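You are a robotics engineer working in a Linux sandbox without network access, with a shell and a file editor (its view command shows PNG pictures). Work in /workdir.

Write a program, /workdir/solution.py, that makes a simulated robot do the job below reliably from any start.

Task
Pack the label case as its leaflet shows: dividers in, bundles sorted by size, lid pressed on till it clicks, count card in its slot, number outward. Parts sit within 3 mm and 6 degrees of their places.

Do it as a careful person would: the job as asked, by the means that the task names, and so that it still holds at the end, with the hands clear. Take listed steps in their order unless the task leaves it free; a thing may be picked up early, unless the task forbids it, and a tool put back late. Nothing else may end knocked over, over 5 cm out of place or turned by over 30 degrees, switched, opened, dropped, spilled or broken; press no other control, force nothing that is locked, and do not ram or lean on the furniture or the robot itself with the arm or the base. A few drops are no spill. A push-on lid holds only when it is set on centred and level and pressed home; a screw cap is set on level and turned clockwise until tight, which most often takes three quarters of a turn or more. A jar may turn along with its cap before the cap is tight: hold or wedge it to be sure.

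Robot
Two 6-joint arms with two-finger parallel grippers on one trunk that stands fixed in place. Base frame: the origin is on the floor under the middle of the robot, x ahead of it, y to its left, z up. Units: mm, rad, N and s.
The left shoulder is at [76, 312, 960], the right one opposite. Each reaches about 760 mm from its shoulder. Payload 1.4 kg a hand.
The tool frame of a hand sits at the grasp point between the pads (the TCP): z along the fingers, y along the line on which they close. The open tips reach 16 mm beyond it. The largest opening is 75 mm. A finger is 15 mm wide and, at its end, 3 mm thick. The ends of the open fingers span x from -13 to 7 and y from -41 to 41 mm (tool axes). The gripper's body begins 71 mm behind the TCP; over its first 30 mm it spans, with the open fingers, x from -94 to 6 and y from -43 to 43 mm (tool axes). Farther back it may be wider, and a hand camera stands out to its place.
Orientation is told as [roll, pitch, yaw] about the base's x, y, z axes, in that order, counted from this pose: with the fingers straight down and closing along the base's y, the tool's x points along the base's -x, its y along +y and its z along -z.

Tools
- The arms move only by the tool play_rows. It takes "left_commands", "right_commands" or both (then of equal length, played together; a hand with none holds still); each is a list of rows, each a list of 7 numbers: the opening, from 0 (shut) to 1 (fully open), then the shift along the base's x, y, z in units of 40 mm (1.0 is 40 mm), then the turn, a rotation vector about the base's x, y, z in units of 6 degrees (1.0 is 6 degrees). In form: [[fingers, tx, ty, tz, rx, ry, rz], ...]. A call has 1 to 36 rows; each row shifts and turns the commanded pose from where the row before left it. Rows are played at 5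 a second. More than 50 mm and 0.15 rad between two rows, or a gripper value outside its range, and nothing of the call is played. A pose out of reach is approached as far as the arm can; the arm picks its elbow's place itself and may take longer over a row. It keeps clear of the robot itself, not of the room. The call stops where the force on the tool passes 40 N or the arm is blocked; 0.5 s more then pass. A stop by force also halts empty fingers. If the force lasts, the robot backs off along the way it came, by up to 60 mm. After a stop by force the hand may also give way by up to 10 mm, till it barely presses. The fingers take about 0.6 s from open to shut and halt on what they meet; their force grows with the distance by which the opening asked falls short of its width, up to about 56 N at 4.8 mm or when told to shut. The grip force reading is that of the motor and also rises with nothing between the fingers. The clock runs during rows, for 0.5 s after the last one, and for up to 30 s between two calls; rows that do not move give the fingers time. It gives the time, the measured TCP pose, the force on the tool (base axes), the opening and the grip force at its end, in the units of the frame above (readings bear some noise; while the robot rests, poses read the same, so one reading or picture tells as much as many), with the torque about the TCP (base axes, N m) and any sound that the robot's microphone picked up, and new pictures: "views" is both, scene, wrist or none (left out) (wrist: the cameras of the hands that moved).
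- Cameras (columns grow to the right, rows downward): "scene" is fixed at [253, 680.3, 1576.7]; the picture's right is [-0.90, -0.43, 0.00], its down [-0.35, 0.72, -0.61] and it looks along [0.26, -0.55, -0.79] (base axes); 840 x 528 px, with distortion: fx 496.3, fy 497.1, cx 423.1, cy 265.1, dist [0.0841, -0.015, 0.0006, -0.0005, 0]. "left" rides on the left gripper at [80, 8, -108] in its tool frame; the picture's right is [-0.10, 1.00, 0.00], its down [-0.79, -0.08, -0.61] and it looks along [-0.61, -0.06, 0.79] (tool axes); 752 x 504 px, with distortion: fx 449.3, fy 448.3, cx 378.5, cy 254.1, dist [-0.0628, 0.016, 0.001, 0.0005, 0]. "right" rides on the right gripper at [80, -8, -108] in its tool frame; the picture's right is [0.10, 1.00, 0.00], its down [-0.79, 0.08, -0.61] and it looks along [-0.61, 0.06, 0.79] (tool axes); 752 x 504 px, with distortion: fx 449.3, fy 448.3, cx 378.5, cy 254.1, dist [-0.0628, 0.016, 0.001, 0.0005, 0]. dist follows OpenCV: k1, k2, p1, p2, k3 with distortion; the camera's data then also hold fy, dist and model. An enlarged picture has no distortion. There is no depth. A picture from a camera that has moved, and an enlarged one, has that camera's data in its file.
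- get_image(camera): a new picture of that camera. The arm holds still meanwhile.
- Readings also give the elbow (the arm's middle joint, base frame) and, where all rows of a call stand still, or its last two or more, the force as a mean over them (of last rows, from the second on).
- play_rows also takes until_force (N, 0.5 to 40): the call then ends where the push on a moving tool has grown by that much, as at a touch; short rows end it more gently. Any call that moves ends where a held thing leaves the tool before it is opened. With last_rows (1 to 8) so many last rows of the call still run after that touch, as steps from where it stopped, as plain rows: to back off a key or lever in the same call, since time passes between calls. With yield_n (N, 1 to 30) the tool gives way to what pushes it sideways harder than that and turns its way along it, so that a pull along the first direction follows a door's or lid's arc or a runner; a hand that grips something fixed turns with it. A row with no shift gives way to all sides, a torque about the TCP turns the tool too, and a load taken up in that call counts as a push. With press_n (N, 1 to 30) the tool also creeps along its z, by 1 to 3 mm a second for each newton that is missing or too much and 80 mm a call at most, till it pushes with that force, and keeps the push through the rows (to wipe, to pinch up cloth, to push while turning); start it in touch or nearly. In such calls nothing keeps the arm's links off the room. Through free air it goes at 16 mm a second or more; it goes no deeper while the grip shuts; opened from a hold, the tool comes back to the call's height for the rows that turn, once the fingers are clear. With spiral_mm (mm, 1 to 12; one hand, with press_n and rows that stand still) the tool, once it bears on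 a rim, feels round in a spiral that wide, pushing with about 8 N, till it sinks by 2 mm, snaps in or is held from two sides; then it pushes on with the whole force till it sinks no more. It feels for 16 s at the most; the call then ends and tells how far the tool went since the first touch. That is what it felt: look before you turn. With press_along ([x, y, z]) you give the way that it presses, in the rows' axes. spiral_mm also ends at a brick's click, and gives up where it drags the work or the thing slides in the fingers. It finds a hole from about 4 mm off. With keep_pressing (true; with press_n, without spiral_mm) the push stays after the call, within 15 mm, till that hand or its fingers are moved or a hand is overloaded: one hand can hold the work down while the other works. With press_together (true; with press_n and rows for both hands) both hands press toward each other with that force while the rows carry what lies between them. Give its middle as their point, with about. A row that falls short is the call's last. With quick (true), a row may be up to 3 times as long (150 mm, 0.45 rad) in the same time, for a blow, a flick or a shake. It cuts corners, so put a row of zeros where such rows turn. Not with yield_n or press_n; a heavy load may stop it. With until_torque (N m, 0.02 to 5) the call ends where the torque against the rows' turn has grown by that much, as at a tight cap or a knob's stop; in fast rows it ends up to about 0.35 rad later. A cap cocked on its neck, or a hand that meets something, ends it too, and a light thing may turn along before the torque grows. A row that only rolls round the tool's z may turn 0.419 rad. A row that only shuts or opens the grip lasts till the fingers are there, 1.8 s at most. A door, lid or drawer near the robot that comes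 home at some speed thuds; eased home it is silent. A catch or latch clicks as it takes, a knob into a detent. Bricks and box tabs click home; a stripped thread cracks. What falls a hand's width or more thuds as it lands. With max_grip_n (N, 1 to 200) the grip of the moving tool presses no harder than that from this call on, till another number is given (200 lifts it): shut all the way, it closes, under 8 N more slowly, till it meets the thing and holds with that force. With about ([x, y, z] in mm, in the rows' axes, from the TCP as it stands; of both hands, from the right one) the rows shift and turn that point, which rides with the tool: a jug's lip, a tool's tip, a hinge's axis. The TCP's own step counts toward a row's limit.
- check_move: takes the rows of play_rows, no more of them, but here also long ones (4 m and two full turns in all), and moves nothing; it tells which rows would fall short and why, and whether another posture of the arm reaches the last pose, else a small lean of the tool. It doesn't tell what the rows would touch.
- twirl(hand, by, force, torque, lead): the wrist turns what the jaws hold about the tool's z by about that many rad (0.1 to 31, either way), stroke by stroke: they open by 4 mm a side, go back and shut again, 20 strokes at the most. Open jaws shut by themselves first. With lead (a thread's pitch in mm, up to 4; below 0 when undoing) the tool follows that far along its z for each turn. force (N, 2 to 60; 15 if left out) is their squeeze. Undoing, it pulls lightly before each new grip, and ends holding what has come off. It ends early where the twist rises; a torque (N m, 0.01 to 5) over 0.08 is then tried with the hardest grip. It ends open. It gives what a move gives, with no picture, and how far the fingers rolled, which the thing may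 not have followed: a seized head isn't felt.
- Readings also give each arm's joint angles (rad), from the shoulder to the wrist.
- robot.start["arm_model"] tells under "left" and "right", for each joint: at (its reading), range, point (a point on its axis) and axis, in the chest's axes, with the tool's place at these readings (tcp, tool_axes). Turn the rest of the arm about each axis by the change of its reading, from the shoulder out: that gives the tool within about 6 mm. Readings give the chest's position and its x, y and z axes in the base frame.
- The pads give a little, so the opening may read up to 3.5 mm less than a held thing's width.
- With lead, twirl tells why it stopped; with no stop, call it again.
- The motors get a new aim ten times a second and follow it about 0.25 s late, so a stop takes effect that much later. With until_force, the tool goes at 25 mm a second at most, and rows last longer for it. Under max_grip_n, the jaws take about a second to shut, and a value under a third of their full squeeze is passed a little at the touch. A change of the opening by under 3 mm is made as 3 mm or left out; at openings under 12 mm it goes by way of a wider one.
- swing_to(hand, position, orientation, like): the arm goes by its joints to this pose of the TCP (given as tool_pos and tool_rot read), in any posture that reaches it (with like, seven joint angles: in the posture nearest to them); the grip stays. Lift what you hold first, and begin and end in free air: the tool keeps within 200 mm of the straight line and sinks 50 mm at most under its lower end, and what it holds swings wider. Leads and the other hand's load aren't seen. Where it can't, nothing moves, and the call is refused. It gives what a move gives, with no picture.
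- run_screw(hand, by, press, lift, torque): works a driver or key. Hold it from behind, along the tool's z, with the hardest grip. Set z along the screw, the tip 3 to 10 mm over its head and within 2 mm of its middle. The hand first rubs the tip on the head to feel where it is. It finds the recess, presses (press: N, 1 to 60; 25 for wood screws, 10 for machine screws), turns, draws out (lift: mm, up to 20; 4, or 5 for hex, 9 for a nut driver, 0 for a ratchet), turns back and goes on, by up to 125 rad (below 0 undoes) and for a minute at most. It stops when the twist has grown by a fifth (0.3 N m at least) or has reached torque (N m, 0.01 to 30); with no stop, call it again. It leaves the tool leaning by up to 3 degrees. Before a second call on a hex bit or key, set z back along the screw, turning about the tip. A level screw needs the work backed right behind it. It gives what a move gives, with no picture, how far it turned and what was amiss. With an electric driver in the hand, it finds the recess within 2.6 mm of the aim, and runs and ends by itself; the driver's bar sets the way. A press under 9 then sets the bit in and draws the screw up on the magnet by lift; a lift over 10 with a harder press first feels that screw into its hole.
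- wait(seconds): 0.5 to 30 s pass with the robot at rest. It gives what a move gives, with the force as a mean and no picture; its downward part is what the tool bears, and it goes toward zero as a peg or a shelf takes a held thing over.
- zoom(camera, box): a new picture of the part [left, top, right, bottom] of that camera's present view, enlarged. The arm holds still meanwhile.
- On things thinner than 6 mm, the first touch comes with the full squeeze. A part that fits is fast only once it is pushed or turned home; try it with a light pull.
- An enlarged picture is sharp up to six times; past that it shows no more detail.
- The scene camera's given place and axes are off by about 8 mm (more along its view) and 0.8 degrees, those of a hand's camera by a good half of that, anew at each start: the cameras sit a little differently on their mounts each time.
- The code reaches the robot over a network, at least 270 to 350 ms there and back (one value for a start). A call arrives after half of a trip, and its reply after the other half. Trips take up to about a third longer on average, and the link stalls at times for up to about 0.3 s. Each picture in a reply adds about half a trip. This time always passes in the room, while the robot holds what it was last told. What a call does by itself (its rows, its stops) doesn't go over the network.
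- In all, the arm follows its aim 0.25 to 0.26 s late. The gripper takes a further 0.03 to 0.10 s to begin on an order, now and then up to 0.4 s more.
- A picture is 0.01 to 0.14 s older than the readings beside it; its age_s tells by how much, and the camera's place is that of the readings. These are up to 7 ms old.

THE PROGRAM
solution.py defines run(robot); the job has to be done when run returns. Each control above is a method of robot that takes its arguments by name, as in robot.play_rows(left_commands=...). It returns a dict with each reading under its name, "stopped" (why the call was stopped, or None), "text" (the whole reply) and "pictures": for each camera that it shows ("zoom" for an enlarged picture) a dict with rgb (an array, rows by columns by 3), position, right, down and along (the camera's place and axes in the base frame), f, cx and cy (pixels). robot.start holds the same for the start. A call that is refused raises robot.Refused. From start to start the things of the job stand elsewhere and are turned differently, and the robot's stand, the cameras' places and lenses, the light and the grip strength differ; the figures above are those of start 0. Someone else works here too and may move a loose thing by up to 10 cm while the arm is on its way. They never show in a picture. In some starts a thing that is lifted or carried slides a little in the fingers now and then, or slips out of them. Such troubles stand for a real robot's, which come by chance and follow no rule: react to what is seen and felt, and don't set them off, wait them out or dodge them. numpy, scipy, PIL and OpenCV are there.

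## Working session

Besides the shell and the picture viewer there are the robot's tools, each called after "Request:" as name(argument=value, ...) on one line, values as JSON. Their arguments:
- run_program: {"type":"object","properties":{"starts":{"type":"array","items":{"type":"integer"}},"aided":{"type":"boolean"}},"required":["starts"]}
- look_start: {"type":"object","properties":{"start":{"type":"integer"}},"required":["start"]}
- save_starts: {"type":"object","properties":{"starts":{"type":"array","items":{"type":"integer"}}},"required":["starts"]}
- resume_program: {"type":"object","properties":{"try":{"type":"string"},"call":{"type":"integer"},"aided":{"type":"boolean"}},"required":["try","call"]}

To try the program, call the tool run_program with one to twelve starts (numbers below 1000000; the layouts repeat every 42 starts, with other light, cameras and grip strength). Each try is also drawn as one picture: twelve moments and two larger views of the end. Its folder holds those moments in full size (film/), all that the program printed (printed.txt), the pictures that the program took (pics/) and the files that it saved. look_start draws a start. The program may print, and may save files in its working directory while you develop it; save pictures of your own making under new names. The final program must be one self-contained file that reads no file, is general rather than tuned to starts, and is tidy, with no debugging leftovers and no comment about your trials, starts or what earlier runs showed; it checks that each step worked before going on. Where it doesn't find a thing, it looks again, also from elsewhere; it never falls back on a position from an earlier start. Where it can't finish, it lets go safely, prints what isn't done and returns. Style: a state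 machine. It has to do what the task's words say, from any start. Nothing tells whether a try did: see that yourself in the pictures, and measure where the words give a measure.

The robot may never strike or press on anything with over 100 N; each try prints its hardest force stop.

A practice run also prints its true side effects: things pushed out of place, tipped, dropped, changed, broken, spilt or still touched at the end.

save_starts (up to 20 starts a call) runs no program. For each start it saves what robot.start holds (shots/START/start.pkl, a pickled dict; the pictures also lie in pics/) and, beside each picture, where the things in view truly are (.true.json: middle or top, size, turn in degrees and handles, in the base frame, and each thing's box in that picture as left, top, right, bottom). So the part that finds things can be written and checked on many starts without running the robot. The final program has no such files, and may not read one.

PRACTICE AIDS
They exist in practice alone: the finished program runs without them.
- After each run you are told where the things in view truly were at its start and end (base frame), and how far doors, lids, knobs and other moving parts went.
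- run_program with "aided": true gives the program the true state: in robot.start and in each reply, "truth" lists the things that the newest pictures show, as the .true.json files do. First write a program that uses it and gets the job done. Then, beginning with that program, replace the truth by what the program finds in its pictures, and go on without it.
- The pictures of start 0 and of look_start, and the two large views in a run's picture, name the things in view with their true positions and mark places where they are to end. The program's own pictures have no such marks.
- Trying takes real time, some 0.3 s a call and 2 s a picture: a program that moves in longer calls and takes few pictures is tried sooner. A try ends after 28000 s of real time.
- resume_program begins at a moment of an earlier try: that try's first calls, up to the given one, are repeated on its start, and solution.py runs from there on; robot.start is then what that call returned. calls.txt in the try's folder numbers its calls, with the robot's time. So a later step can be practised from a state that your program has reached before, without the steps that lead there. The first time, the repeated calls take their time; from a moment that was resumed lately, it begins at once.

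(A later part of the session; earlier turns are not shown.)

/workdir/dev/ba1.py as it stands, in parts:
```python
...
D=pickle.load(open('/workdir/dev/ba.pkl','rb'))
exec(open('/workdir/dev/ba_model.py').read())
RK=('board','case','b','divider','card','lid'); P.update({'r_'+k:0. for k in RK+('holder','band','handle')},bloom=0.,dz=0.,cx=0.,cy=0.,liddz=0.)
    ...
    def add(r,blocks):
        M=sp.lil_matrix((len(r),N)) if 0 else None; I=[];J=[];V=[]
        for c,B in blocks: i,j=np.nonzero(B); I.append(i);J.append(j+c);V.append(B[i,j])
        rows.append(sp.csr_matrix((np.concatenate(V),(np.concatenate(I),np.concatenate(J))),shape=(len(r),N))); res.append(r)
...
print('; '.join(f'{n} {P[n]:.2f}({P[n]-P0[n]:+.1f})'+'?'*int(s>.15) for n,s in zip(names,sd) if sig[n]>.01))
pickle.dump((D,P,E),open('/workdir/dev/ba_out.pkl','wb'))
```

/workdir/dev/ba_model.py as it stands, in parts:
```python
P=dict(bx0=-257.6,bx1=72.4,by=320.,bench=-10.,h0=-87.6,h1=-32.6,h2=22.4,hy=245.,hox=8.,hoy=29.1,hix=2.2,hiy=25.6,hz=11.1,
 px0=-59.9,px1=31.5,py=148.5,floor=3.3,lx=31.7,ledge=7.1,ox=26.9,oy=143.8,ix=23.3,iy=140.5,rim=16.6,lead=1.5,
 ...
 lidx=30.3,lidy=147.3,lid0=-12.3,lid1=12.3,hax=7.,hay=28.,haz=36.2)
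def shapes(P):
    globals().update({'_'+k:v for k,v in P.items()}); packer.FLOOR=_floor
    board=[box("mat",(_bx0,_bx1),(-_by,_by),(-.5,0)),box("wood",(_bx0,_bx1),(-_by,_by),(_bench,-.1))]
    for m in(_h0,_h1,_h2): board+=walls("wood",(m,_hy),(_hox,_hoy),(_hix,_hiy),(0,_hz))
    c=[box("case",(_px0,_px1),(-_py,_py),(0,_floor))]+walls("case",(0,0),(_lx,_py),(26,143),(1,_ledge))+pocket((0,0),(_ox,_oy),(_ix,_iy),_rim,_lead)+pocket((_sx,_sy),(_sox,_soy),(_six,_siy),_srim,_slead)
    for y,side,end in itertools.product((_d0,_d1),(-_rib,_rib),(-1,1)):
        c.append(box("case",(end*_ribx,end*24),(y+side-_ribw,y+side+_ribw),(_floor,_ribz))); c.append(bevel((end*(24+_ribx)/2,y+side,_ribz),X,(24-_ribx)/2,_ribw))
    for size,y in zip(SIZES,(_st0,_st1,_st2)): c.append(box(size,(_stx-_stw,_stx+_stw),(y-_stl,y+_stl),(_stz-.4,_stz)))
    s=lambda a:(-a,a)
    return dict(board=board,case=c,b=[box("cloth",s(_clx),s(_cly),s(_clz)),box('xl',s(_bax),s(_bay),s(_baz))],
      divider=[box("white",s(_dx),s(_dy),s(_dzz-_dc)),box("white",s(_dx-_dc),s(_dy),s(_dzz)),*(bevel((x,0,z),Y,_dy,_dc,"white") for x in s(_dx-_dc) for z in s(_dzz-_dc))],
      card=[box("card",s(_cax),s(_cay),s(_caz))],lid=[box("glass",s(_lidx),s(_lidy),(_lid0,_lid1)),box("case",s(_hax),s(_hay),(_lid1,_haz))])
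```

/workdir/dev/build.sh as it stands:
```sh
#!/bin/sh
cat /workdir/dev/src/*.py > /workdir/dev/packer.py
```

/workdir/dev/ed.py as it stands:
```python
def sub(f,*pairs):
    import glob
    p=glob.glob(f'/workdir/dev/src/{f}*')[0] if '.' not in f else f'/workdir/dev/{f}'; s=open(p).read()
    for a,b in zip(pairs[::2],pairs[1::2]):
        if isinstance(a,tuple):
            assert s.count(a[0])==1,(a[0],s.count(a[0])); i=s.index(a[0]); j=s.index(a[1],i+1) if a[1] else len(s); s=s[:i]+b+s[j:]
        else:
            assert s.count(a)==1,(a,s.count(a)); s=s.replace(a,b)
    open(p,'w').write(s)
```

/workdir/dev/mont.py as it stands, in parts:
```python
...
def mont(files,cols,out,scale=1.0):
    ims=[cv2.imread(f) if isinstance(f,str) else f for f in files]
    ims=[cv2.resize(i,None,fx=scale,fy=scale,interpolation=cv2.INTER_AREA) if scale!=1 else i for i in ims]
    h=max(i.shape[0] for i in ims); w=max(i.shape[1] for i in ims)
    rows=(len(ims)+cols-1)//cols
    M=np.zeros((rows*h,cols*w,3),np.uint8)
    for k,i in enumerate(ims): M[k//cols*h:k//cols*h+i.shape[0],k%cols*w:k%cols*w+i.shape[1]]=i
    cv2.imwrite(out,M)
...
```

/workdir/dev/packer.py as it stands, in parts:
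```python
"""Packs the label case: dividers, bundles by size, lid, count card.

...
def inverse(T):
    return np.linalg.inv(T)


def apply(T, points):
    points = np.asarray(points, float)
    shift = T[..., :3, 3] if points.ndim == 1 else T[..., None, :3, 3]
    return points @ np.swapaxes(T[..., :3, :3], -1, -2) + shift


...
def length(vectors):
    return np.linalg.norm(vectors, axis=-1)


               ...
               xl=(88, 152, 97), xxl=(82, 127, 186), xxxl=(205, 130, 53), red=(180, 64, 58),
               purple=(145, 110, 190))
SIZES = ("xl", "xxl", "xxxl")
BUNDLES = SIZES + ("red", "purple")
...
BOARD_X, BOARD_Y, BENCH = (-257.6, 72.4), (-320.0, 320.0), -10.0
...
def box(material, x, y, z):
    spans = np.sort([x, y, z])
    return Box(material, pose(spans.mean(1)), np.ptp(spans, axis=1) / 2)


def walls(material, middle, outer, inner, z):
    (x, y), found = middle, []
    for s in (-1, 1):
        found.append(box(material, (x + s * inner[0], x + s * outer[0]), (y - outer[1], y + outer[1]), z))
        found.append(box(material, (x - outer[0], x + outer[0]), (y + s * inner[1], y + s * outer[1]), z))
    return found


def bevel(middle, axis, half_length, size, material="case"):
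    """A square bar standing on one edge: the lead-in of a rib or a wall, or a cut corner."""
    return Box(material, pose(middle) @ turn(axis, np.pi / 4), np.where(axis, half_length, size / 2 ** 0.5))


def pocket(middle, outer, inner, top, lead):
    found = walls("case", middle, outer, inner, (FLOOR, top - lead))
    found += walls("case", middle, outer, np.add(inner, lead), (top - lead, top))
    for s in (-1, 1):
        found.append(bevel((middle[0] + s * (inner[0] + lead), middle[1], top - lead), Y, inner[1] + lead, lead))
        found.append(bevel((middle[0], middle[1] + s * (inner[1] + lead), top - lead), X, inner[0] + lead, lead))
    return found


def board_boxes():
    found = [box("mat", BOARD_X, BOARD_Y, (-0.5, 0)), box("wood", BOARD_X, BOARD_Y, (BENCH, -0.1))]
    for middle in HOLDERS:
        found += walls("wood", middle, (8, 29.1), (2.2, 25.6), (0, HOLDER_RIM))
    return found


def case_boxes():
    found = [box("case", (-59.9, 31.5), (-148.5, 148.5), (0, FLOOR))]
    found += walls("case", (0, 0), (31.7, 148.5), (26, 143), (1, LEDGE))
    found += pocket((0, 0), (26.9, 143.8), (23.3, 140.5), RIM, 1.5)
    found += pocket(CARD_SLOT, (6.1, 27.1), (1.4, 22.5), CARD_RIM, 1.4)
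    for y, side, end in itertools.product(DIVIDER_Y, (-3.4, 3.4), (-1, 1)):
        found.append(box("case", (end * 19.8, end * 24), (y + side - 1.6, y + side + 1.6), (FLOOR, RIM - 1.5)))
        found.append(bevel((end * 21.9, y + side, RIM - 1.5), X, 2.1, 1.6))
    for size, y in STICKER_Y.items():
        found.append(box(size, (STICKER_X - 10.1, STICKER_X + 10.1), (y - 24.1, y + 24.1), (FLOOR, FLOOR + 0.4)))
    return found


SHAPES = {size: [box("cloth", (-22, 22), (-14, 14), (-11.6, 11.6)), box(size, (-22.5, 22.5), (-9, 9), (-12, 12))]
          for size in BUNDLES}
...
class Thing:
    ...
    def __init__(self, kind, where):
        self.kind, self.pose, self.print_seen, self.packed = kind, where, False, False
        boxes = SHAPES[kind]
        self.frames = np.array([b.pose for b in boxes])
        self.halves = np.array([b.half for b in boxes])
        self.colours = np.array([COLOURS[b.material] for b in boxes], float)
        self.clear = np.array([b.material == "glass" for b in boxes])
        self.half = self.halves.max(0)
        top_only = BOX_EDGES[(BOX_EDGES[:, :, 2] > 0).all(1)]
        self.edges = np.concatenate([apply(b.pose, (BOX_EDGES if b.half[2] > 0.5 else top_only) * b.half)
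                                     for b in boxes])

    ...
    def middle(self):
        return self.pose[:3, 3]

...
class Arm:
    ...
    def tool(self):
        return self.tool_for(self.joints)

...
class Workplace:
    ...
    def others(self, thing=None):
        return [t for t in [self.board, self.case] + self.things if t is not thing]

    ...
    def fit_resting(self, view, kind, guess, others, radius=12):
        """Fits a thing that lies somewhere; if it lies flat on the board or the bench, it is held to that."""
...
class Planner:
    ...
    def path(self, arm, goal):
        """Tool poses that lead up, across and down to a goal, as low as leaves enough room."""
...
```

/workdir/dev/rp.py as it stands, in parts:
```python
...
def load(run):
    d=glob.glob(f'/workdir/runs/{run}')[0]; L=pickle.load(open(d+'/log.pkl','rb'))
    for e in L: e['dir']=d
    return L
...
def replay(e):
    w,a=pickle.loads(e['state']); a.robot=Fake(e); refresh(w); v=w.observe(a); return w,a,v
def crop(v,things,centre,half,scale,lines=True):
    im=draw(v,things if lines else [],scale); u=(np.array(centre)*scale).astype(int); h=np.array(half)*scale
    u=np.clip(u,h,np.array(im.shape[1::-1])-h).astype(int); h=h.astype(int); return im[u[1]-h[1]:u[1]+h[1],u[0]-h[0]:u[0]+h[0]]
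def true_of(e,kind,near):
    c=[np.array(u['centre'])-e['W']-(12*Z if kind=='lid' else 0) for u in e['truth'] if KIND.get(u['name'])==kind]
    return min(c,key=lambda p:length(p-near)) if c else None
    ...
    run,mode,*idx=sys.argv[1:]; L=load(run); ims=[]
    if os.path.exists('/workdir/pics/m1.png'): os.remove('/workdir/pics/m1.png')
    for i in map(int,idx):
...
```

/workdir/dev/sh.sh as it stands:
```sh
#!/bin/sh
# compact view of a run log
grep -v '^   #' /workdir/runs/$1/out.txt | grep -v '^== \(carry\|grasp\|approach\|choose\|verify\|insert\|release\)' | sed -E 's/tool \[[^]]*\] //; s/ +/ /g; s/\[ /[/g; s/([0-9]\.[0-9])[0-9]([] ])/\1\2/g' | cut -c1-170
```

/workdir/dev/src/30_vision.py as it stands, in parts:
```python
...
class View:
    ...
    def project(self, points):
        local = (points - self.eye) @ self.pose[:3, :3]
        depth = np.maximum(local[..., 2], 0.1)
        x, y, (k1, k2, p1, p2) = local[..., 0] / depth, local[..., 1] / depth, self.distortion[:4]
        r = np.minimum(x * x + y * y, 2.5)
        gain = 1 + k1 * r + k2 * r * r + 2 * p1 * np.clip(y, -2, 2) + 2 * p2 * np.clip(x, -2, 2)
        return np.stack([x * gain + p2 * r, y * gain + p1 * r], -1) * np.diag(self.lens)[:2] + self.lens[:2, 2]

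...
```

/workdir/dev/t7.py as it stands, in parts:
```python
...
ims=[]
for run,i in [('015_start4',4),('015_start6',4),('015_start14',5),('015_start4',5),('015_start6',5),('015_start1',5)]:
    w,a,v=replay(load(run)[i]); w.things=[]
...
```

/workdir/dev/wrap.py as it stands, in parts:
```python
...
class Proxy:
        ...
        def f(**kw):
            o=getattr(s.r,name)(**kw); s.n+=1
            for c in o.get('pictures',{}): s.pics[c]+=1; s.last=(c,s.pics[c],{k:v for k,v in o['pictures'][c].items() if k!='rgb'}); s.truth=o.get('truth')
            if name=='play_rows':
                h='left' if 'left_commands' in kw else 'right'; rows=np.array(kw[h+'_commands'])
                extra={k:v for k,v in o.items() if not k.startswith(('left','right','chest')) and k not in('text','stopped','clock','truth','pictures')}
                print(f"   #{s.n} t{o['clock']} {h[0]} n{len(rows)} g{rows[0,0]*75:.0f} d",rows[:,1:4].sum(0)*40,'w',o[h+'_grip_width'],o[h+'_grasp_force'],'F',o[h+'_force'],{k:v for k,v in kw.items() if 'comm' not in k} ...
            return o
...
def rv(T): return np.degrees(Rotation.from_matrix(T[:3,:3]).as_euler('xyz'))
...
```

```bash
cd /workdir/dev && cp -r src src_bak1 && sh build.sh && cd /workdir && python dev/b1.py > /tmp/b1_before.txt; cd dev && python - <<'E'
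from ed import sub
sub('20',
 ('BOARD_X, BOARD_Y, BENCH','Step = namedtuple'),
'''BOARD_X, BOARD_Y, BENCH = (-257.3, 71.6), (-319.5, 319.5), -10.0
FLOOR, LEDGE, RIM, CARD_RIM, HOLDER_RIM = 4.0, 7.9, 17.0, 15.0, 11.0
STICKER_X, STICKER_Y = -45.65, dict(xl=110.9, xxl=28.15, xxxl=-55.1)
DIVIDER_Y = (76.6, -20.2)
BUNDLE_Y = dict(xl=(96.7, 125.1), xxl=(56.6, 28.2, -0.2), xxxl=(-40.1, -68.5, -96.9, -125.3))
CARD_SLOT = (-50.6, -116.3)
HOLDERS = ((-87.6, 245.0), (-32.6, 245.0), (22.4, 245.0))

''',
 'LEDGE + 12.3','LEDGE + 12',
 '(8, 29.1), (2.2, 25.6)','(8, 29.05), (2.6, 25.5)',
 ('    found = [box("case", (-59.9','    return found\n\n\nSHAPES'),
'''    found = [box("case", (-59.7, 31.55), (-148.2, 148.2), (0, FLOOR))]
    found += walls("case", (0, 0), (31.7, 148.2), (26, 143), (1, LEDGE))
    found += pocket((0, 0), (26.65, 143.45), (23.55, 140.2), RIM, 1.2)
    found += pocket(CARD_SLOT, (6.0, 27.05), (1.45, 22.75), CARD_RIM, 1.2)
    for y, side, end in itertools.product(DIVIDER_Y, (-3.4, 3.4), (-1, 1)):
        found.append(box("case", (end * 19.6, end * 24), (y + side - 1.53, y + side + 1.53), (FLOOR, RIM - 1.15)))
        found.append(bevel((end * 21.8, y + side, RIM - 1.15), X, 2.2, 1.53))
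    for size, y in STICKER_Y.items():
        found.append(box(size, (STICKER_X - 10.05, STICKER_X + 10.05), (y - 24.05, y + 24.05), (FLOOR, FLOOR + 0.2)))
''',
 ('SHAPES = {size','              board=board_boxes()'),
'''SHAPES = {size: [box("cloth", (-22.1, 22.1), (-13.9, 13.9), (-11.6, 11.6)), box(size, (-22.4, 22.4), (-8.9, 8.9), (-12, 12))]
          for size in BUNDLES}
SHAPES.update(divider=[box("white", (-23.2, 23.2), (-1.45, 1.45), (-11.1, 11.1)), box("white", (-21.3, 21.3), (-1.45, 1.45), (-13, 13)),
                       *(bevel((x, 0, z), Y, 1.45, 1.9, "white") for x in (-21.3, 21.3) for z in (-11.1, 11.1))],
              card=[box("card", (-22, 22), (-1, 1), (-20, 20))],
              lid=[box("glass", (-30.4, 30.4), (-147.1, 147.1), (-12, 12)), box("case", (-6.9, 6.9), (-27.7, 27.7), (12, 35.6))],
''')
sub('30',('PH = eval','Fit = namedtuple'),'',
 'PH[0]','0.03','PH[1]','0.03','PH[2]','0.1','PH[3]','0.15','PH[4]','0.15')
sub('60','(36.2, 56)','(35.6, 56)')
E
sh build.sh && cd /workdir && python dev/b1.py > /tmp/b1_after.txt; paste -d'\n' /tmp/b1_before.txt /tmp/b1_after.txt; nproc
```

```text
boardc          93 [0.54 0.74 0.93 1.   1.  ] err [0. 0. 0.] [0. 0. 0.]
boardc          93 [0.51 0.74 0.91 1.   1.  ] err [0. 0. 0.] [0. 0. 0.]
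bundle          37 [0.82 0.85 0.93 0.98 1.  ] err [-0.02  0.05 -0.  ] [0.41 0.57 0.4 ]
bundle          37 [0.83 0.86 0.94 0.98 1.  ] err [ 0.16  0.16 -0.  ] [0.26 0.54 0.17]
bundle absent   37 [0.   0.   0.02 0.1  0.17] err [0. 0. 0.] [0. 0. 0.]
bundle absent   36 [0.   0.   0.03 0.12 0.18] err [0. 0. 0.] [0. 0. 0.]
bundle in       45 [0.65 0.78 0.93 0.98 1.  ] err [ 1.38  0.2  -0.34] [0.62 0.94 0.5 ]
bundle in       45 [0.66 0.81 0.93 0.98 0.99] err [ 0.51  0.31 -0.38] [0.33 1.01 0.31]
card            12 [0.61 0.62 0.67 0.73 0.74] err [ 0.17  0.04 -0.  ] [0.49 0.65 0.  ]
card            12 [0.58 0.64 0.68 0.73 0.73] err [ 0.12 -0.07 -0.  ] [0.45 0.89 0.  ]
card absent     12 [0.   0.   0.05 0.12 0.2 ] err [0. 0. 0.] [0. 0. 0.]
card absent     12 [0.   0.   0.07 0.14 0.19] err [0. 0. 0.] [0. 0. 0.]
card in         1 [0.92 0.92 0.92 0.92 0.92] err [ 0.44 -0.03  0.01] [0. 0. 0.]
card in         1 [0.94 0.94 0.94 0.94 0.94] err [-0.24 -0.09  0.08] [0. 0. 0.]
casec           93 [0.66 0.8  0.9  0.97 0.99] err [1.19 0.59 0.  ] [1.   1.33 0.  ]
casec           93 [0.68 0.79 0.91 0.97 0.98] err [-0.17  0.39  0.  ] [0.63 1.18 0.  ]
casecL          30 [0.38 0.64 0.71 0.75 0.77] err [ 0.85 -0.36  0.  ] [0.49 0.98 0.  ]
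casecL          30 [0.4  0.59 0.78 0.85 0.87] err [-0.01  0.61  0.  ] [0.49 0.66 0.  ]
divider         3 [0.67 0.68 0.72 0.78 0.79] err [-0.1   0.04 -0.  ] [0.17 0.16 0.  ]
divider         3 [0.55 0.58 0.67 0.74 0.76] err [-0.08  0.24 -0.13] [0.41 0.31 0.24]
divider absent  2 [0.   0.01 0.04 0.06 0.07] err [0. 0. 0.] [0. 0. 0.]
divider absent  2 [0.   0.   0.02 0.04 0.05] err [0. 0. 0.] [0. 0. 0.]
divider in      53 [0.4  0.5  0.69 0.84 0.94] err [ 0.22 -0.32  0.71] [0.25 0.96 0.72]
divider in      54 [0.41 0.52 0.71 0.89 0.95] err [ 0.07 -0.34  0.07] [0.19 0.82 0.59]
held card       6 [0.86 0.9  0.94 0.99 1.  ] err [0.44 1.31 0.53] [0.54 0.46 0.24]
held card       6 [0.86 0.89 0.94 0.98 1.  ] err [0.08 1.05 0.07] [0.58 0.44 0.29]
held divider    18 [0.47 0.63 0.71 0.9  1.  ] err [ 2.21  0.05 -1.89] [0.59 0.24 0.95]
held divider    18 [0.5  0.59 0.73 0.87 1.  ] err [ 0.93 -0.16 -1.96] [0.51 0.22 0.98]
held lid        21 [0.41 0.47 0.54 0.63 0.73] err [-0.26 -0.49  2.22] [0.69 0.67 0.95]
held lid        21 [0.43 0.43 0.51 0.63 0.66] err [ 0.82 -0.93  0.62] [0.49 0.62 0.5 ]
held xl         6 [0.68 0.71 0.9  0.95 0.98] err [ 2.26  0.06 -1.13] [0.7  0.24 0.16]
held xl         6 [0.69 0.72 0.92 0.96 0.99] err [ 1.15 -0.05 -0.69] [0.67 0.21 0.19]
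held xxl        10 [0.89 0.89 0.97 0.99 0.99] err [ 2.26 -0.24 -1.08] [0.92 0.71 0.75]
held xxl        10 [0.89 0.9  0.96 0.99 0.99] err [ 0.87 -0.3  -0.6 ] [0.64 0.67 0.56]
held xxxl       13 [0.83 0.84 0.9  0.95 0.96] err [ 2.3   0.91 -1.13] [0.51 1.02 0.4 ]
held xxxl       13 [0.83 0.84 0.92 0.95 0.96] err [ 1.08  0.74 -0.56] [0.43 0.98 0.47]
lid             16 [0.51 0.57 0.7  0.79 0.87] err [ 0.49 -0.08  0.31] [0.57 0.7  0.14]
lid             16 [0.48 0.58 0.7  0.79 0.89] err [0.99 0.18 0.04] [0.59 0.43 0.03]
lid absent      14 [0.08 0.1  0.19 0.52 0.77] err [0. 0. 0.] [0. 0. 0.]
lid absent      14 [0.05 0.07 0.2  0.54 0.74] err [0. 0. 0.] [0. 0. 0.]
lid in          1 [0.75 0.75 0.75 0.75 0.75] err [-0.36 -0.06  0.88] [0. 0. 0.]
lid in          1 [0.84 0.84 0.84 0.84 0.84] err [-0.06 -0.85  0.01] [0. 0. 0.]
2
```

```bash
cd /workdir && sh dev/sh.sh 016_start56 | tail -42 | cut -c1-150
```

```text
 L20 #56 lag -0.5 case [0.1 -2.6] -0.0 b0.66/392 c0.98/62
 again divider False 0.14/108 at [32.5 250.2 11.6] [36. 1. -90.] moved [0. 0. 0.] [0. 0. 0.] ERR [10.2 5.3 -1.4]
== search #56 real 185 cpu 19
 L21 #58 lag 0.2 case [-0.0 -0.9] 0.0 b0.71/320 c0.97/529
 new divider [22.7 244.7 13. ] [-0. 0. 90.] False ERR [0.3 -0.2 0. ]
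PLAN step 1 divider at [23. 245. 13.] left w 3.0 gap 7.0 final True cost 0.8 grip [0. -6. 0.] skew 0 target [0. -20. 16.] [0. 0. -0.]
 L22 #60 lag 0.8 case [-0.0 -0.9] 0.0 b0.73/405 c0.00/0
 again divider False 0.43/188 at [22.7 244.7 13. ] [-0. 0. 90.] moved [0. 0. 0.] [0. 0. 0.] ERR [0.3 -0.2 0. ]
== search #60 real 198 cpu 20
 L23 #62 lag -0.3 case [0.3 -0.7] 0.1 b0.80/295 c0.87/320
 new divider [22.6 245.0 13. ] [0. 0. 90.] False ERR [0.2 0. 0. ]
PLAN step 1 divider at [23. 245. 13.] left w 3.0 gap 7.0 final True cost 0.8 grip [0. -6. 0.] skew 0 target [0. -20. 16.] [0. 0. 0.]
 L24 #64 lag 1.2 case [0.3 -0.7] 0.1 b0.69/427 c0.00/0
 again divider False 0.41/189 at [22.6 245.0 13. ] [0. 0. 90.] moved [0. 0. 0.] [0. 0. 0.] ERR [0.2 0. 0. ]
== search #64 real 211 cpu 21
 L25 #66 lag -1.0 case [-0.1 -1.0] -0.1 b0.75/321 c0.79/131
 new divider [22.6 244.9 13. ] [0. -0. 90.] False ERR [0.3 -0.1 0. ]
 new divider [5. 125.4 9.2] [52. 1. 97.] False ERR [5.6 48.5 -7.8]
 new divider [17.1 68.1 7.1] [54. 4. 88.] False ERR [17.8 -8.9 -9.9]
PLAN step 1 divider at [5. 125. 9.] left w 3.0 gap 7.0 final True cost inf grip [0. -54. 0.] skew 0 target [0. -20. 16.] [0. 0. -0.]
== search #66 real 218 cpu 22
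 L26 #68 lag -0.0 case [-0.0 -0.9] -0.0 b0.86/259 c0.91/571
PLAN step 1 divider at [5. 126. 9.] left w 3.0 gap 7.0 final True cost inf grip [0. -54. 0.] skew 0 target [-0. -20. 16.] [0. 0. -0.]
== search #68 real 227 cpu 25
 L27 #70 lag -0.5 case [0.3 -1.1] 0.0 b0.80/315 c0.92/502
PLAN step 1 divider at [5. 125. 9.] left w 46.0 gap 7.0 final False cost 6.8 grip [0. -54. -90.] skew 0 target [-33. 245. 13.] [0. 0. 90.]
 L28 #72 lag 1.3 case [0.3 -0.4] 0.1 b0.73/202 c0.92/438
 again divider True 0.93/40 at [5.0 124.7 10.1] [57. -1. 90.] moved [0.2 -1.3 0.8] [2.6 3.5 -3. ] ERR [5.6 47.8 -6.9]
== back_away #77 real 251 cpu 27
PLAN step 1 divider at [5. 125. 10.] left w 46.0 gap 3.5 final False cost 8.8 grip [0. -54. -90.] skew 11 target [-33. 245. 13.] [0. 0. 90.]
 L29 #80 lag -0.7 case [0.8 4.3] -0.0 b0.74/159 c0.59/376
 again divider None 0.47/15 at [6.0 129.5 10.1] [57. -1. 90.] moved [0. 0. 0.] [0. 0. 0.] ERR [5.7 67.5 -6.9]
== back_away #84 real 265 cpu 28
PLAN step 1 divider at [6. 130. 10.] left w 46.0 gap 3.5 final False cost 9.3 grip [0. -48. -90.] skew 11 target [-33. 245. 13.] [0. 0. 90.]
 L30 #87 lag 0.2 case [0.5 5.0] -0.1 b0.78/174 c0.66/438
 again divider False 0.41/29 at [5.9 130.2 10.1] [57. -1. 90.] moved [0. 0. 0.] [0. 0. 0.] ERR [5.5 67.2 -6.9]
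== search #87 real 272 cpu 29
 L31 #89 lag -1.5 case [0.1 7.8] -0.3 b0.78/322 c0.61/602
 new xxxl [-47.9 -72.3 9.9] [20. 0. -90.] False ERR [45.6 136.7 -2.1]
Stopped: too many tries at the divider
== finish #89 real 278 cpu 31
Not done: divider, xl, xl, xxl, xxl, xxl, xxxl, xxxl, xxxl, xxxl, lid, card
```

```bash
cd /workdir && cat > dev/z1.py <<'E'
# enlarged crops round a thing: run kind idx...
from rp import *
run,kind,*idx=sys.argv[1:]; L=load(run); ims=[]
if os.path.exists('/workdir/pics/m1.png'): os.remove('/workdir/pics/m1.png')
for i in map(int,idx):
    w,a,v=replay(L[i]); t=min([t for t in w.things if t.kind==kind],key=lambda t:length(t.middle-a.tool[:3,3]))
    if t is not w.held: f=w.fit_resting(v,t.kind,t.pose,w.others(t)); t.pose=f.pose; print(i,f.share,f.count,t.middle,rv(t.pose),true_of(L[i],kind,t.middle))
    u=v.project(t.middle); ims+=[crop(v,w.others(),u,(70,55),4,l) for l in(False,True)]
mont(ims,2,'/workdir/pics/m1.png')
E
python dev/z1.py 016_start56 divider 22 24
```

```text
22 0.2809917355371901 121 [ 22.25 244.91  13.  ] [-0.    0.   89.95] [ 22.4 245.   13. ]
24 0.3220338983050847 118 [ 22.84 244.87  13.  ] [-0.1   0.01 91.76] [ 22.4 245.   13. ]
```

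View /workdir/pics/m1.png

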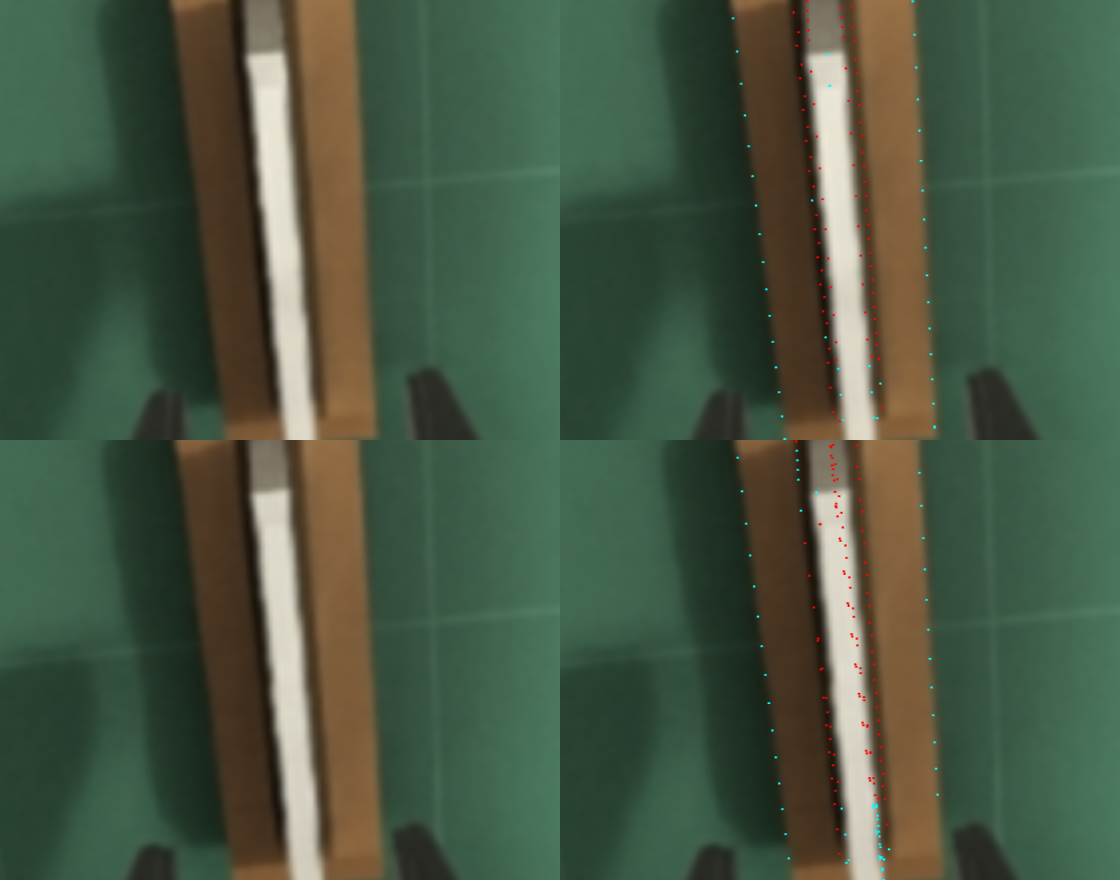

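```bash
cd /workdir && cat > dev/z2.py <<'E'
from rp import *
best=[]
for run in ['015_start1','016_start55','016_start56','016_start46','016_start58','015_start6']:
    L=load(run)
    for i,e in enumerate(L):
        w,a=pickle.loads(e['state']); cam=a.tool@a.mount; eye=cam[:3,3]
        for m in HOLDERS:
            p=np.array([*m,11]); loc=apply(inverse(cam),p)
            if all(length(t.middle[:2]-m)>20 or t is w.held for t in w.things) and i>7 and abs(loc[0]/loc[2])<.7 and -.5<loc[1]/loc[2]<.2: best.append((length(p-eye)*(1+3*abs(eye[0]-p[0])/length(p-eye)),length(p-eye),run,i,p))
ims=[]
for key in(0,1):
  best.sort(key=lambda b:b[key])
  for _,d,run,i,p in best[:3]:
    w,a,v=replay(load(run)[i]); print(run,i,d,v.eye-p); ims.append(crop(v,[],v.project(p),(50,65),4,False))
mont(ims,3,'/workdir/pics/m1.png')
E
rm -f pics/m1.png; python dev/z2.py
```

```text
016_start56 20 160.61542085915318 [ -9.27  91.92 129.38]
016_start55 132 156.74455942966313 [ -47.08 -137.68   59.66]
016_start55 12 163.96831613355008 [-50.48 109.59 109.59]
016_start55 132 156.74455942966313 [ -47.08 -137.68   59.66]
016_start56 20 160.61542085915318 [ -9.27  91.92 129.38]
016_start55 12 163.96831613355008 [-50.48 109.59 109.59]
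```

View /workdir/pics/m1.png

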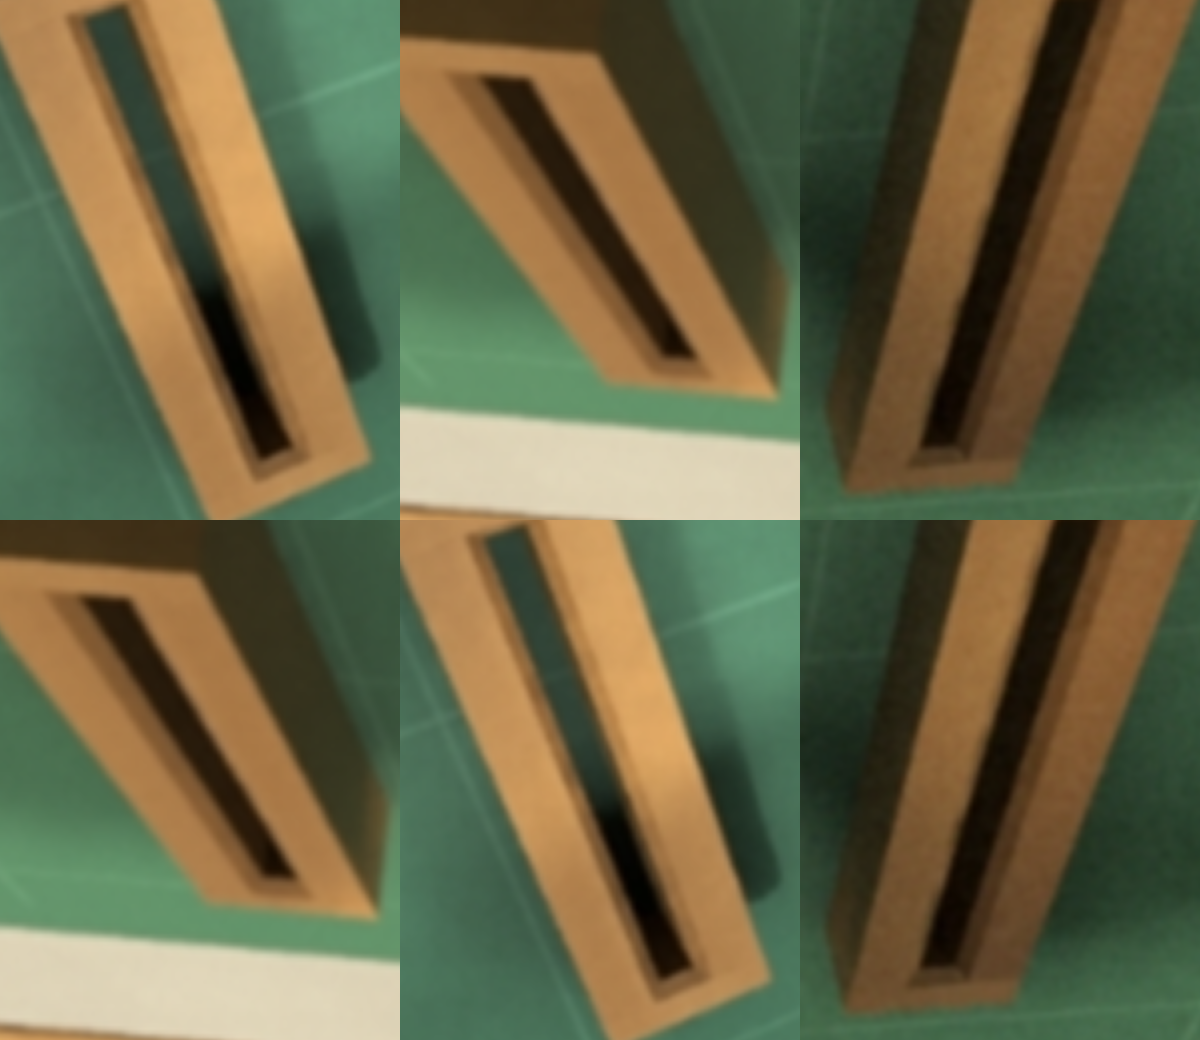

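```bash
cd /workdir/dev && python - <<'E'
from ed import sub
sub('20',
 ('def pocket(','def case_boxes'),
'''def pocket(material, middle, outer, inner, z):
    """Four walls with a lead-in round their inner top edge."""
    (x, y), (wide, long), neck = middle, np.add(inner, LEAD_IN), z[1] - LEAD_IN
    found = walls(material, middle, outer, inner, (z[0], neck)) + walls(material, middle, outer, (wide, long), (neck, z[1]))
    for s in (-1, 1):
        found.append(bevel(material, (x + s * wide, y, neck), Y, long, LEAD_IN))
        found.append(bevel(material, (x, y + s * long, neck), X, wide, LEAD_IN))
    return found


def board_boxes():
    found = [box("mat", BOARD_X, BOARD_Y, (-0.5, 0)), box("wood", BOARD_X, BOARD_Y, (BENCH, -0.1))]
    for (x, y), kind in HOLDERS.items():
        wide, long = dict(card=(1.5, 23.0), divider=(2.0, 24.2))[kind]
        found += pocket("wood", (x, y), (8, 29.05), (wide, long), (0, HOLDER_RIM))
        found.append(box("gloom", (x - wide, x + wide), (y - long, y + long), (9.4, 9.6)))
    return found


''',
 'def bevel(middle, axis, half_length, size, material="case"):','def bevel(material, middle, axis, half_length, size):',
 'pocket((0, 0), (26.65, 143.45), (23.55, 140.2), RIM, 1.2)','pocket("case", (0, 0), (26.65, 143.45), (23.55, 140.2), (FLOOR, RIM))',
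 'pocket(CARD_SLOT, (6.0, 27.05), (1.45, 22.75), CARD_RIM, 1.2)','pocket("case", CARD_SLOT, (6.0, 27.05), (1.45, 22.75), (FLOOR, CARD_RIM))',
 'bevel((end * 21.8','bevel("case", (end * 21.8',
 'bevel((x, 0, z), Y, 1.45, 1.9, "white")','bevel("white", (x, 0, z), Y, 1.45, 1.9)',
 'HOLDER_RIM = 4.0, 7.9, 17.0, 15.0, 11.0','HOLDER_RIM, LEAD_IN = 4.0, 7.9, 17.0, 15.0, 11.0, 1.2',
 'HOLDERS = ((-87.6, 245.0), (-32.6, 245.0), (22.4, 245.0))','HOLDERS = {(-87.6, 245.0): "card", (-32.6, 245.0): "divider", (22.4, 245.0): "divider"}',
 'purple=(145, 110, 190))','purple=(145, 110, 190), gloom=(40, 27, 14))')
sub('ba_model.py',
 'hix=2.2,hiy=25.6,','hix=2.0,hiy=24.2,cix=1.5,ciy=23.,coy=29.,cox=8.,hlead=1.2,',
 ('    for m in(_h0','    for size,y'),
'''    packer.LEAD_IN=_hlead
    for m,o,(a,b) in((_h0,(_cox,_coy),(_cix,_ciy)),(_h1,(_hox,_hoy),(_hix,_hiy)),(_h2,(_hox,_hoy),(_hix,_hiy))): board+=pocket("wood",(m,_hy),o,(a,b),(0,_hz))+[box("gloom",(m-a,m+a),(_hy-b,_hy+b),(_hz-_hlead-.4,_hz-_hlead-.2))]
    packer.LEAD_IN=_lead
    c=[box("case",(_px0,_px1),(-_py,_py),(0,_floor))]+walls("case",(0,0),(_lx,_py),(26,143),(1,_ledge))+pocket("case",(0,0),(_ox,_oy),(_ix,_iy),(_floor,_rim))
    packer.LEAD_IN=_slead; c+=pocket("case",(_sx,_sy),(_sox,_soy),(_six,_siy),(_floor,_srim))
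    for y,side,end in itertools.product((_d0,_d1),(-_rib,_rib),(-1,1)):
        c.append(box("case",(end*_ribx,end*24),(y+side-_ribw,y+side+_ribw),(_floor,_ribz))); c.append(bevel("case",(end*(24+_ribx)/2,y+side,_ribz),X,(24-_ribx)/2,_ribw))
''',
 'bevel((x,0,z),Y,_dy,_dc,"white")','bevel("white",(x,0,z),Y,_dy,_dc)')
E
sh build.sh && cd /workdir && python dev/z1.py 016_start56 divider 22 24 && time python dev/ba0.py 015_start1 015_start6 015_start14 016_start55 016_start46 016_start48 016_start51 016_start52 016_start58 016_start61 | tail -1 && python dev/ba1.py
```

```text
22 0.8072289156626506 83 [ 22.29 244.71  13.  ] [-0.01  0.   90.06] [ 22.4 245.   13. ]
24 0.6086956521739131 46 [ 22.37 244.81  13.  ] [-0.01  0.   90.14] [ 22.4 245.   13. ]
016_start61 363
682327 {'board': 0.665, 'case': 1.137, 'lid': 0.659, 'b': 0.274, 'card': 0.127, 'divider': 0.488}
real	2m37.323s
user	2m35.365s
sys	0m1.776s
Traceback (most recent call last):
  File "/workdir/dev/ba1.py", line 26, in <module>
    E=model(P); dE={n:model({**P,n:P[n]+.01}) for n in names[:-14]}; dE={k:np.stack([(dE[n][k]-E[k])/.01 for n in dE],-1) for k in E}
                                                                                      ~~~~~~~~^~~~~
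ValueError: operands could not be broadcast together with shapes (460,2,3) (364,2,3) 
```

```bash
cd /workdir/dev && python - <<'E'
from ed import sub
sub('20','b.half[2] > 0.5','b.half[2] > 0.3')
sub('ba_model.py','def shapes(P):','''P.update(bx0=-257.3,bx1=71.6,by=319.5,hz=11.,px0=-59.7,py=148.2,floor=4.,ledge=7.9,ox=26.65,oy=143.45,ix=23.55,iy=140.2,rim=17.,lead=1.2,sx=-50.6,sy=-116.3,siy=22.75,srim=15.,slead=1.2,d0=76.6,ribx=19.6,ribz=15.85,stx=-45.65,stz=4.2,lid0=-12.,lid1=12.,haz=35.6)
def shapes(P):''')
E
sh build.sh && cd /workdir && time python dev/ba1.py
```

```text
662502 {'board': 0.134, 'case': 0.191, 'lid': 0.495, 'b': 0.274, 'card': 0.127, 'divider': 0.488}
21131 {'board': 0.137, 'case': 0.153, 'lid': 0.364, 'b': 0.125, 'card': 0.087, 'divider': 0.332}
bx0 -257.29(+0.0); bx1 71.64(+0.0); by 319.38(-0.1); bench -9.91(+0.1); h0 -87.57(+0.0); h1 -32.67(-0.1); h2 22.30(-0.1); hy 244.92(-0.1); hox 8.00(+0.0); hoy 29.01(-0.1); hix 1.85(-0.1); hiy 24.48(+0.3); cix 1.55(+0.0); ciy 22.78(-0.2); coy 29.01(+0.0); cox 8.00(-0.0); hlead 1.00(-0.2); hz 11.08(+0.1); px0 -59.71(-0.0); px1 31.74(+0.2); py 148.10(-0.1); floor 4.20(+0.2); lx 31.67(-0.0); ledge 8.04(+0.1); ox 26.62(-0.0); oy 143.35(-0.1); ix 23.55(+0.0); iy 140.15(-0.1); rim 17.24(+0.2); lead 1.19(-0.0); sx -50.57(+0.0); sy -116.25(+0.0); sox 6.00(-0.1); soy 27.02(-0.1); six 1.44(+0.0); siy 22.72(-0.0); srim 15.27(+0.3); slead 1.18(-0.0); d0 76.56(-0.0); d1 -20.18(+0.1); rib 3.39(-0.0); ribw 1.53(-0.1); ribx 19.58(-0.0); ribz 16.13(+0.3); stx -45.59(+0.1); st0 110.87(-0.2); st1 28.14(-0.1); st2 -55.10(+0.1); stw 10.04(-0.1); stl 24.05(-0.1); stz 4.34(+0.1); clx 22.12(+0.1); cly 13.81(-0.2); clz 11.46(-0.1); bax 22.34(-0.2); bay 8.87(-0.1); baz 11.78(-0.2); dx 23.43(+0.4); dy 1.36(-0.1); dzz 13.10(+0.1); dc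 1.91(+0.1); cax 21.90(-0.1); cay 1.01(+0.0); caz 19.78(-0.2)?; lidx 30.45(+0.1); lidy 147.06(-0.2); lid0 -11.50(+0.5)?; lid1 12.11(+0.1)?; hax 6.70(-0.3); hay 27.54(-0.5); haz 35.28(-0.3)?; dz 0.08(+0.1); cx -0.77(-0.8); cy -0.01(-0.0); liddz 0.59(+0.6)?
real	0m40.481s
user	0m38.287s
sys	0m2.171s
```

```bash
cd /workdir && cat > dev/z2.py <<'E'
from rp import *
print([t for t in truth(1) if t['name'] in('divider','count card')][:2])
D,P,E=pickle.load(open('dev/ba_out.pkl','rb')); c=[]
for d in D:
    for t in d['items']:
        if t['kind']=='divider' and 'r' in t:
            e=apply(inverse(t['pose']),d['view'].eye); c.append((length(e)/abs(e[1]/length(e))**.7,t['held'],t['incase'],d['run'],d['i'],t['pose'],np.median(abs(t['r'])),d['view']))
ims=[]
for h,ic in((1,0),(0,1),(0,0)):
    cc=sorted([x for x in c if (x[1],x[2])==(h,ic)],key=lambda x:x[0]); print(h,ic,len(cc),np.median([x[6] for x in cc])); seen=set()
    for x in cc:
        if x[3] in seen or len(seen)>2: continue
        seen.add(x[3]); w,a,v=replay(load(x[3])[x[4]]); print(x[3],x[4]); ims.append(crop(v,[],v.project(x[5][:3,3]),(66,66),3,False))
mont(ims,3,'/workdir/pics/m1.png')
E
rm -f pics/m1.png; python dev/z2.py
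```

```text
[{'name': 'divider', 'centre': [550.0, 295.0, 753.0], 'size': [3.0, 46.0, 26.0], 'yaw': 0.0, 'tilt': 0, 'foot_top_z': [740.0, 766.0], 'box': [465, 195, 471, 214]}, {'name': 'divider', 'centre': [495.0, 295.0, 753.0], 'size': [3.0, 46.0, 26.0], 'yaw': 0.0, 'tilt': 0, 'foot_top_z': [740.0, 766.0], 'box': [436, 197, 441, 217]}]
1 0 82 0.3209099708569271
015_start14 8
016_start51 9
016_start48 11
0 1 235 0.3600782927896465
016_start55 136
015_start1 37
016_start46 52
0 0 71 0.2218446250621086
016_start61 10
016_start48 53
016_start51 9
```

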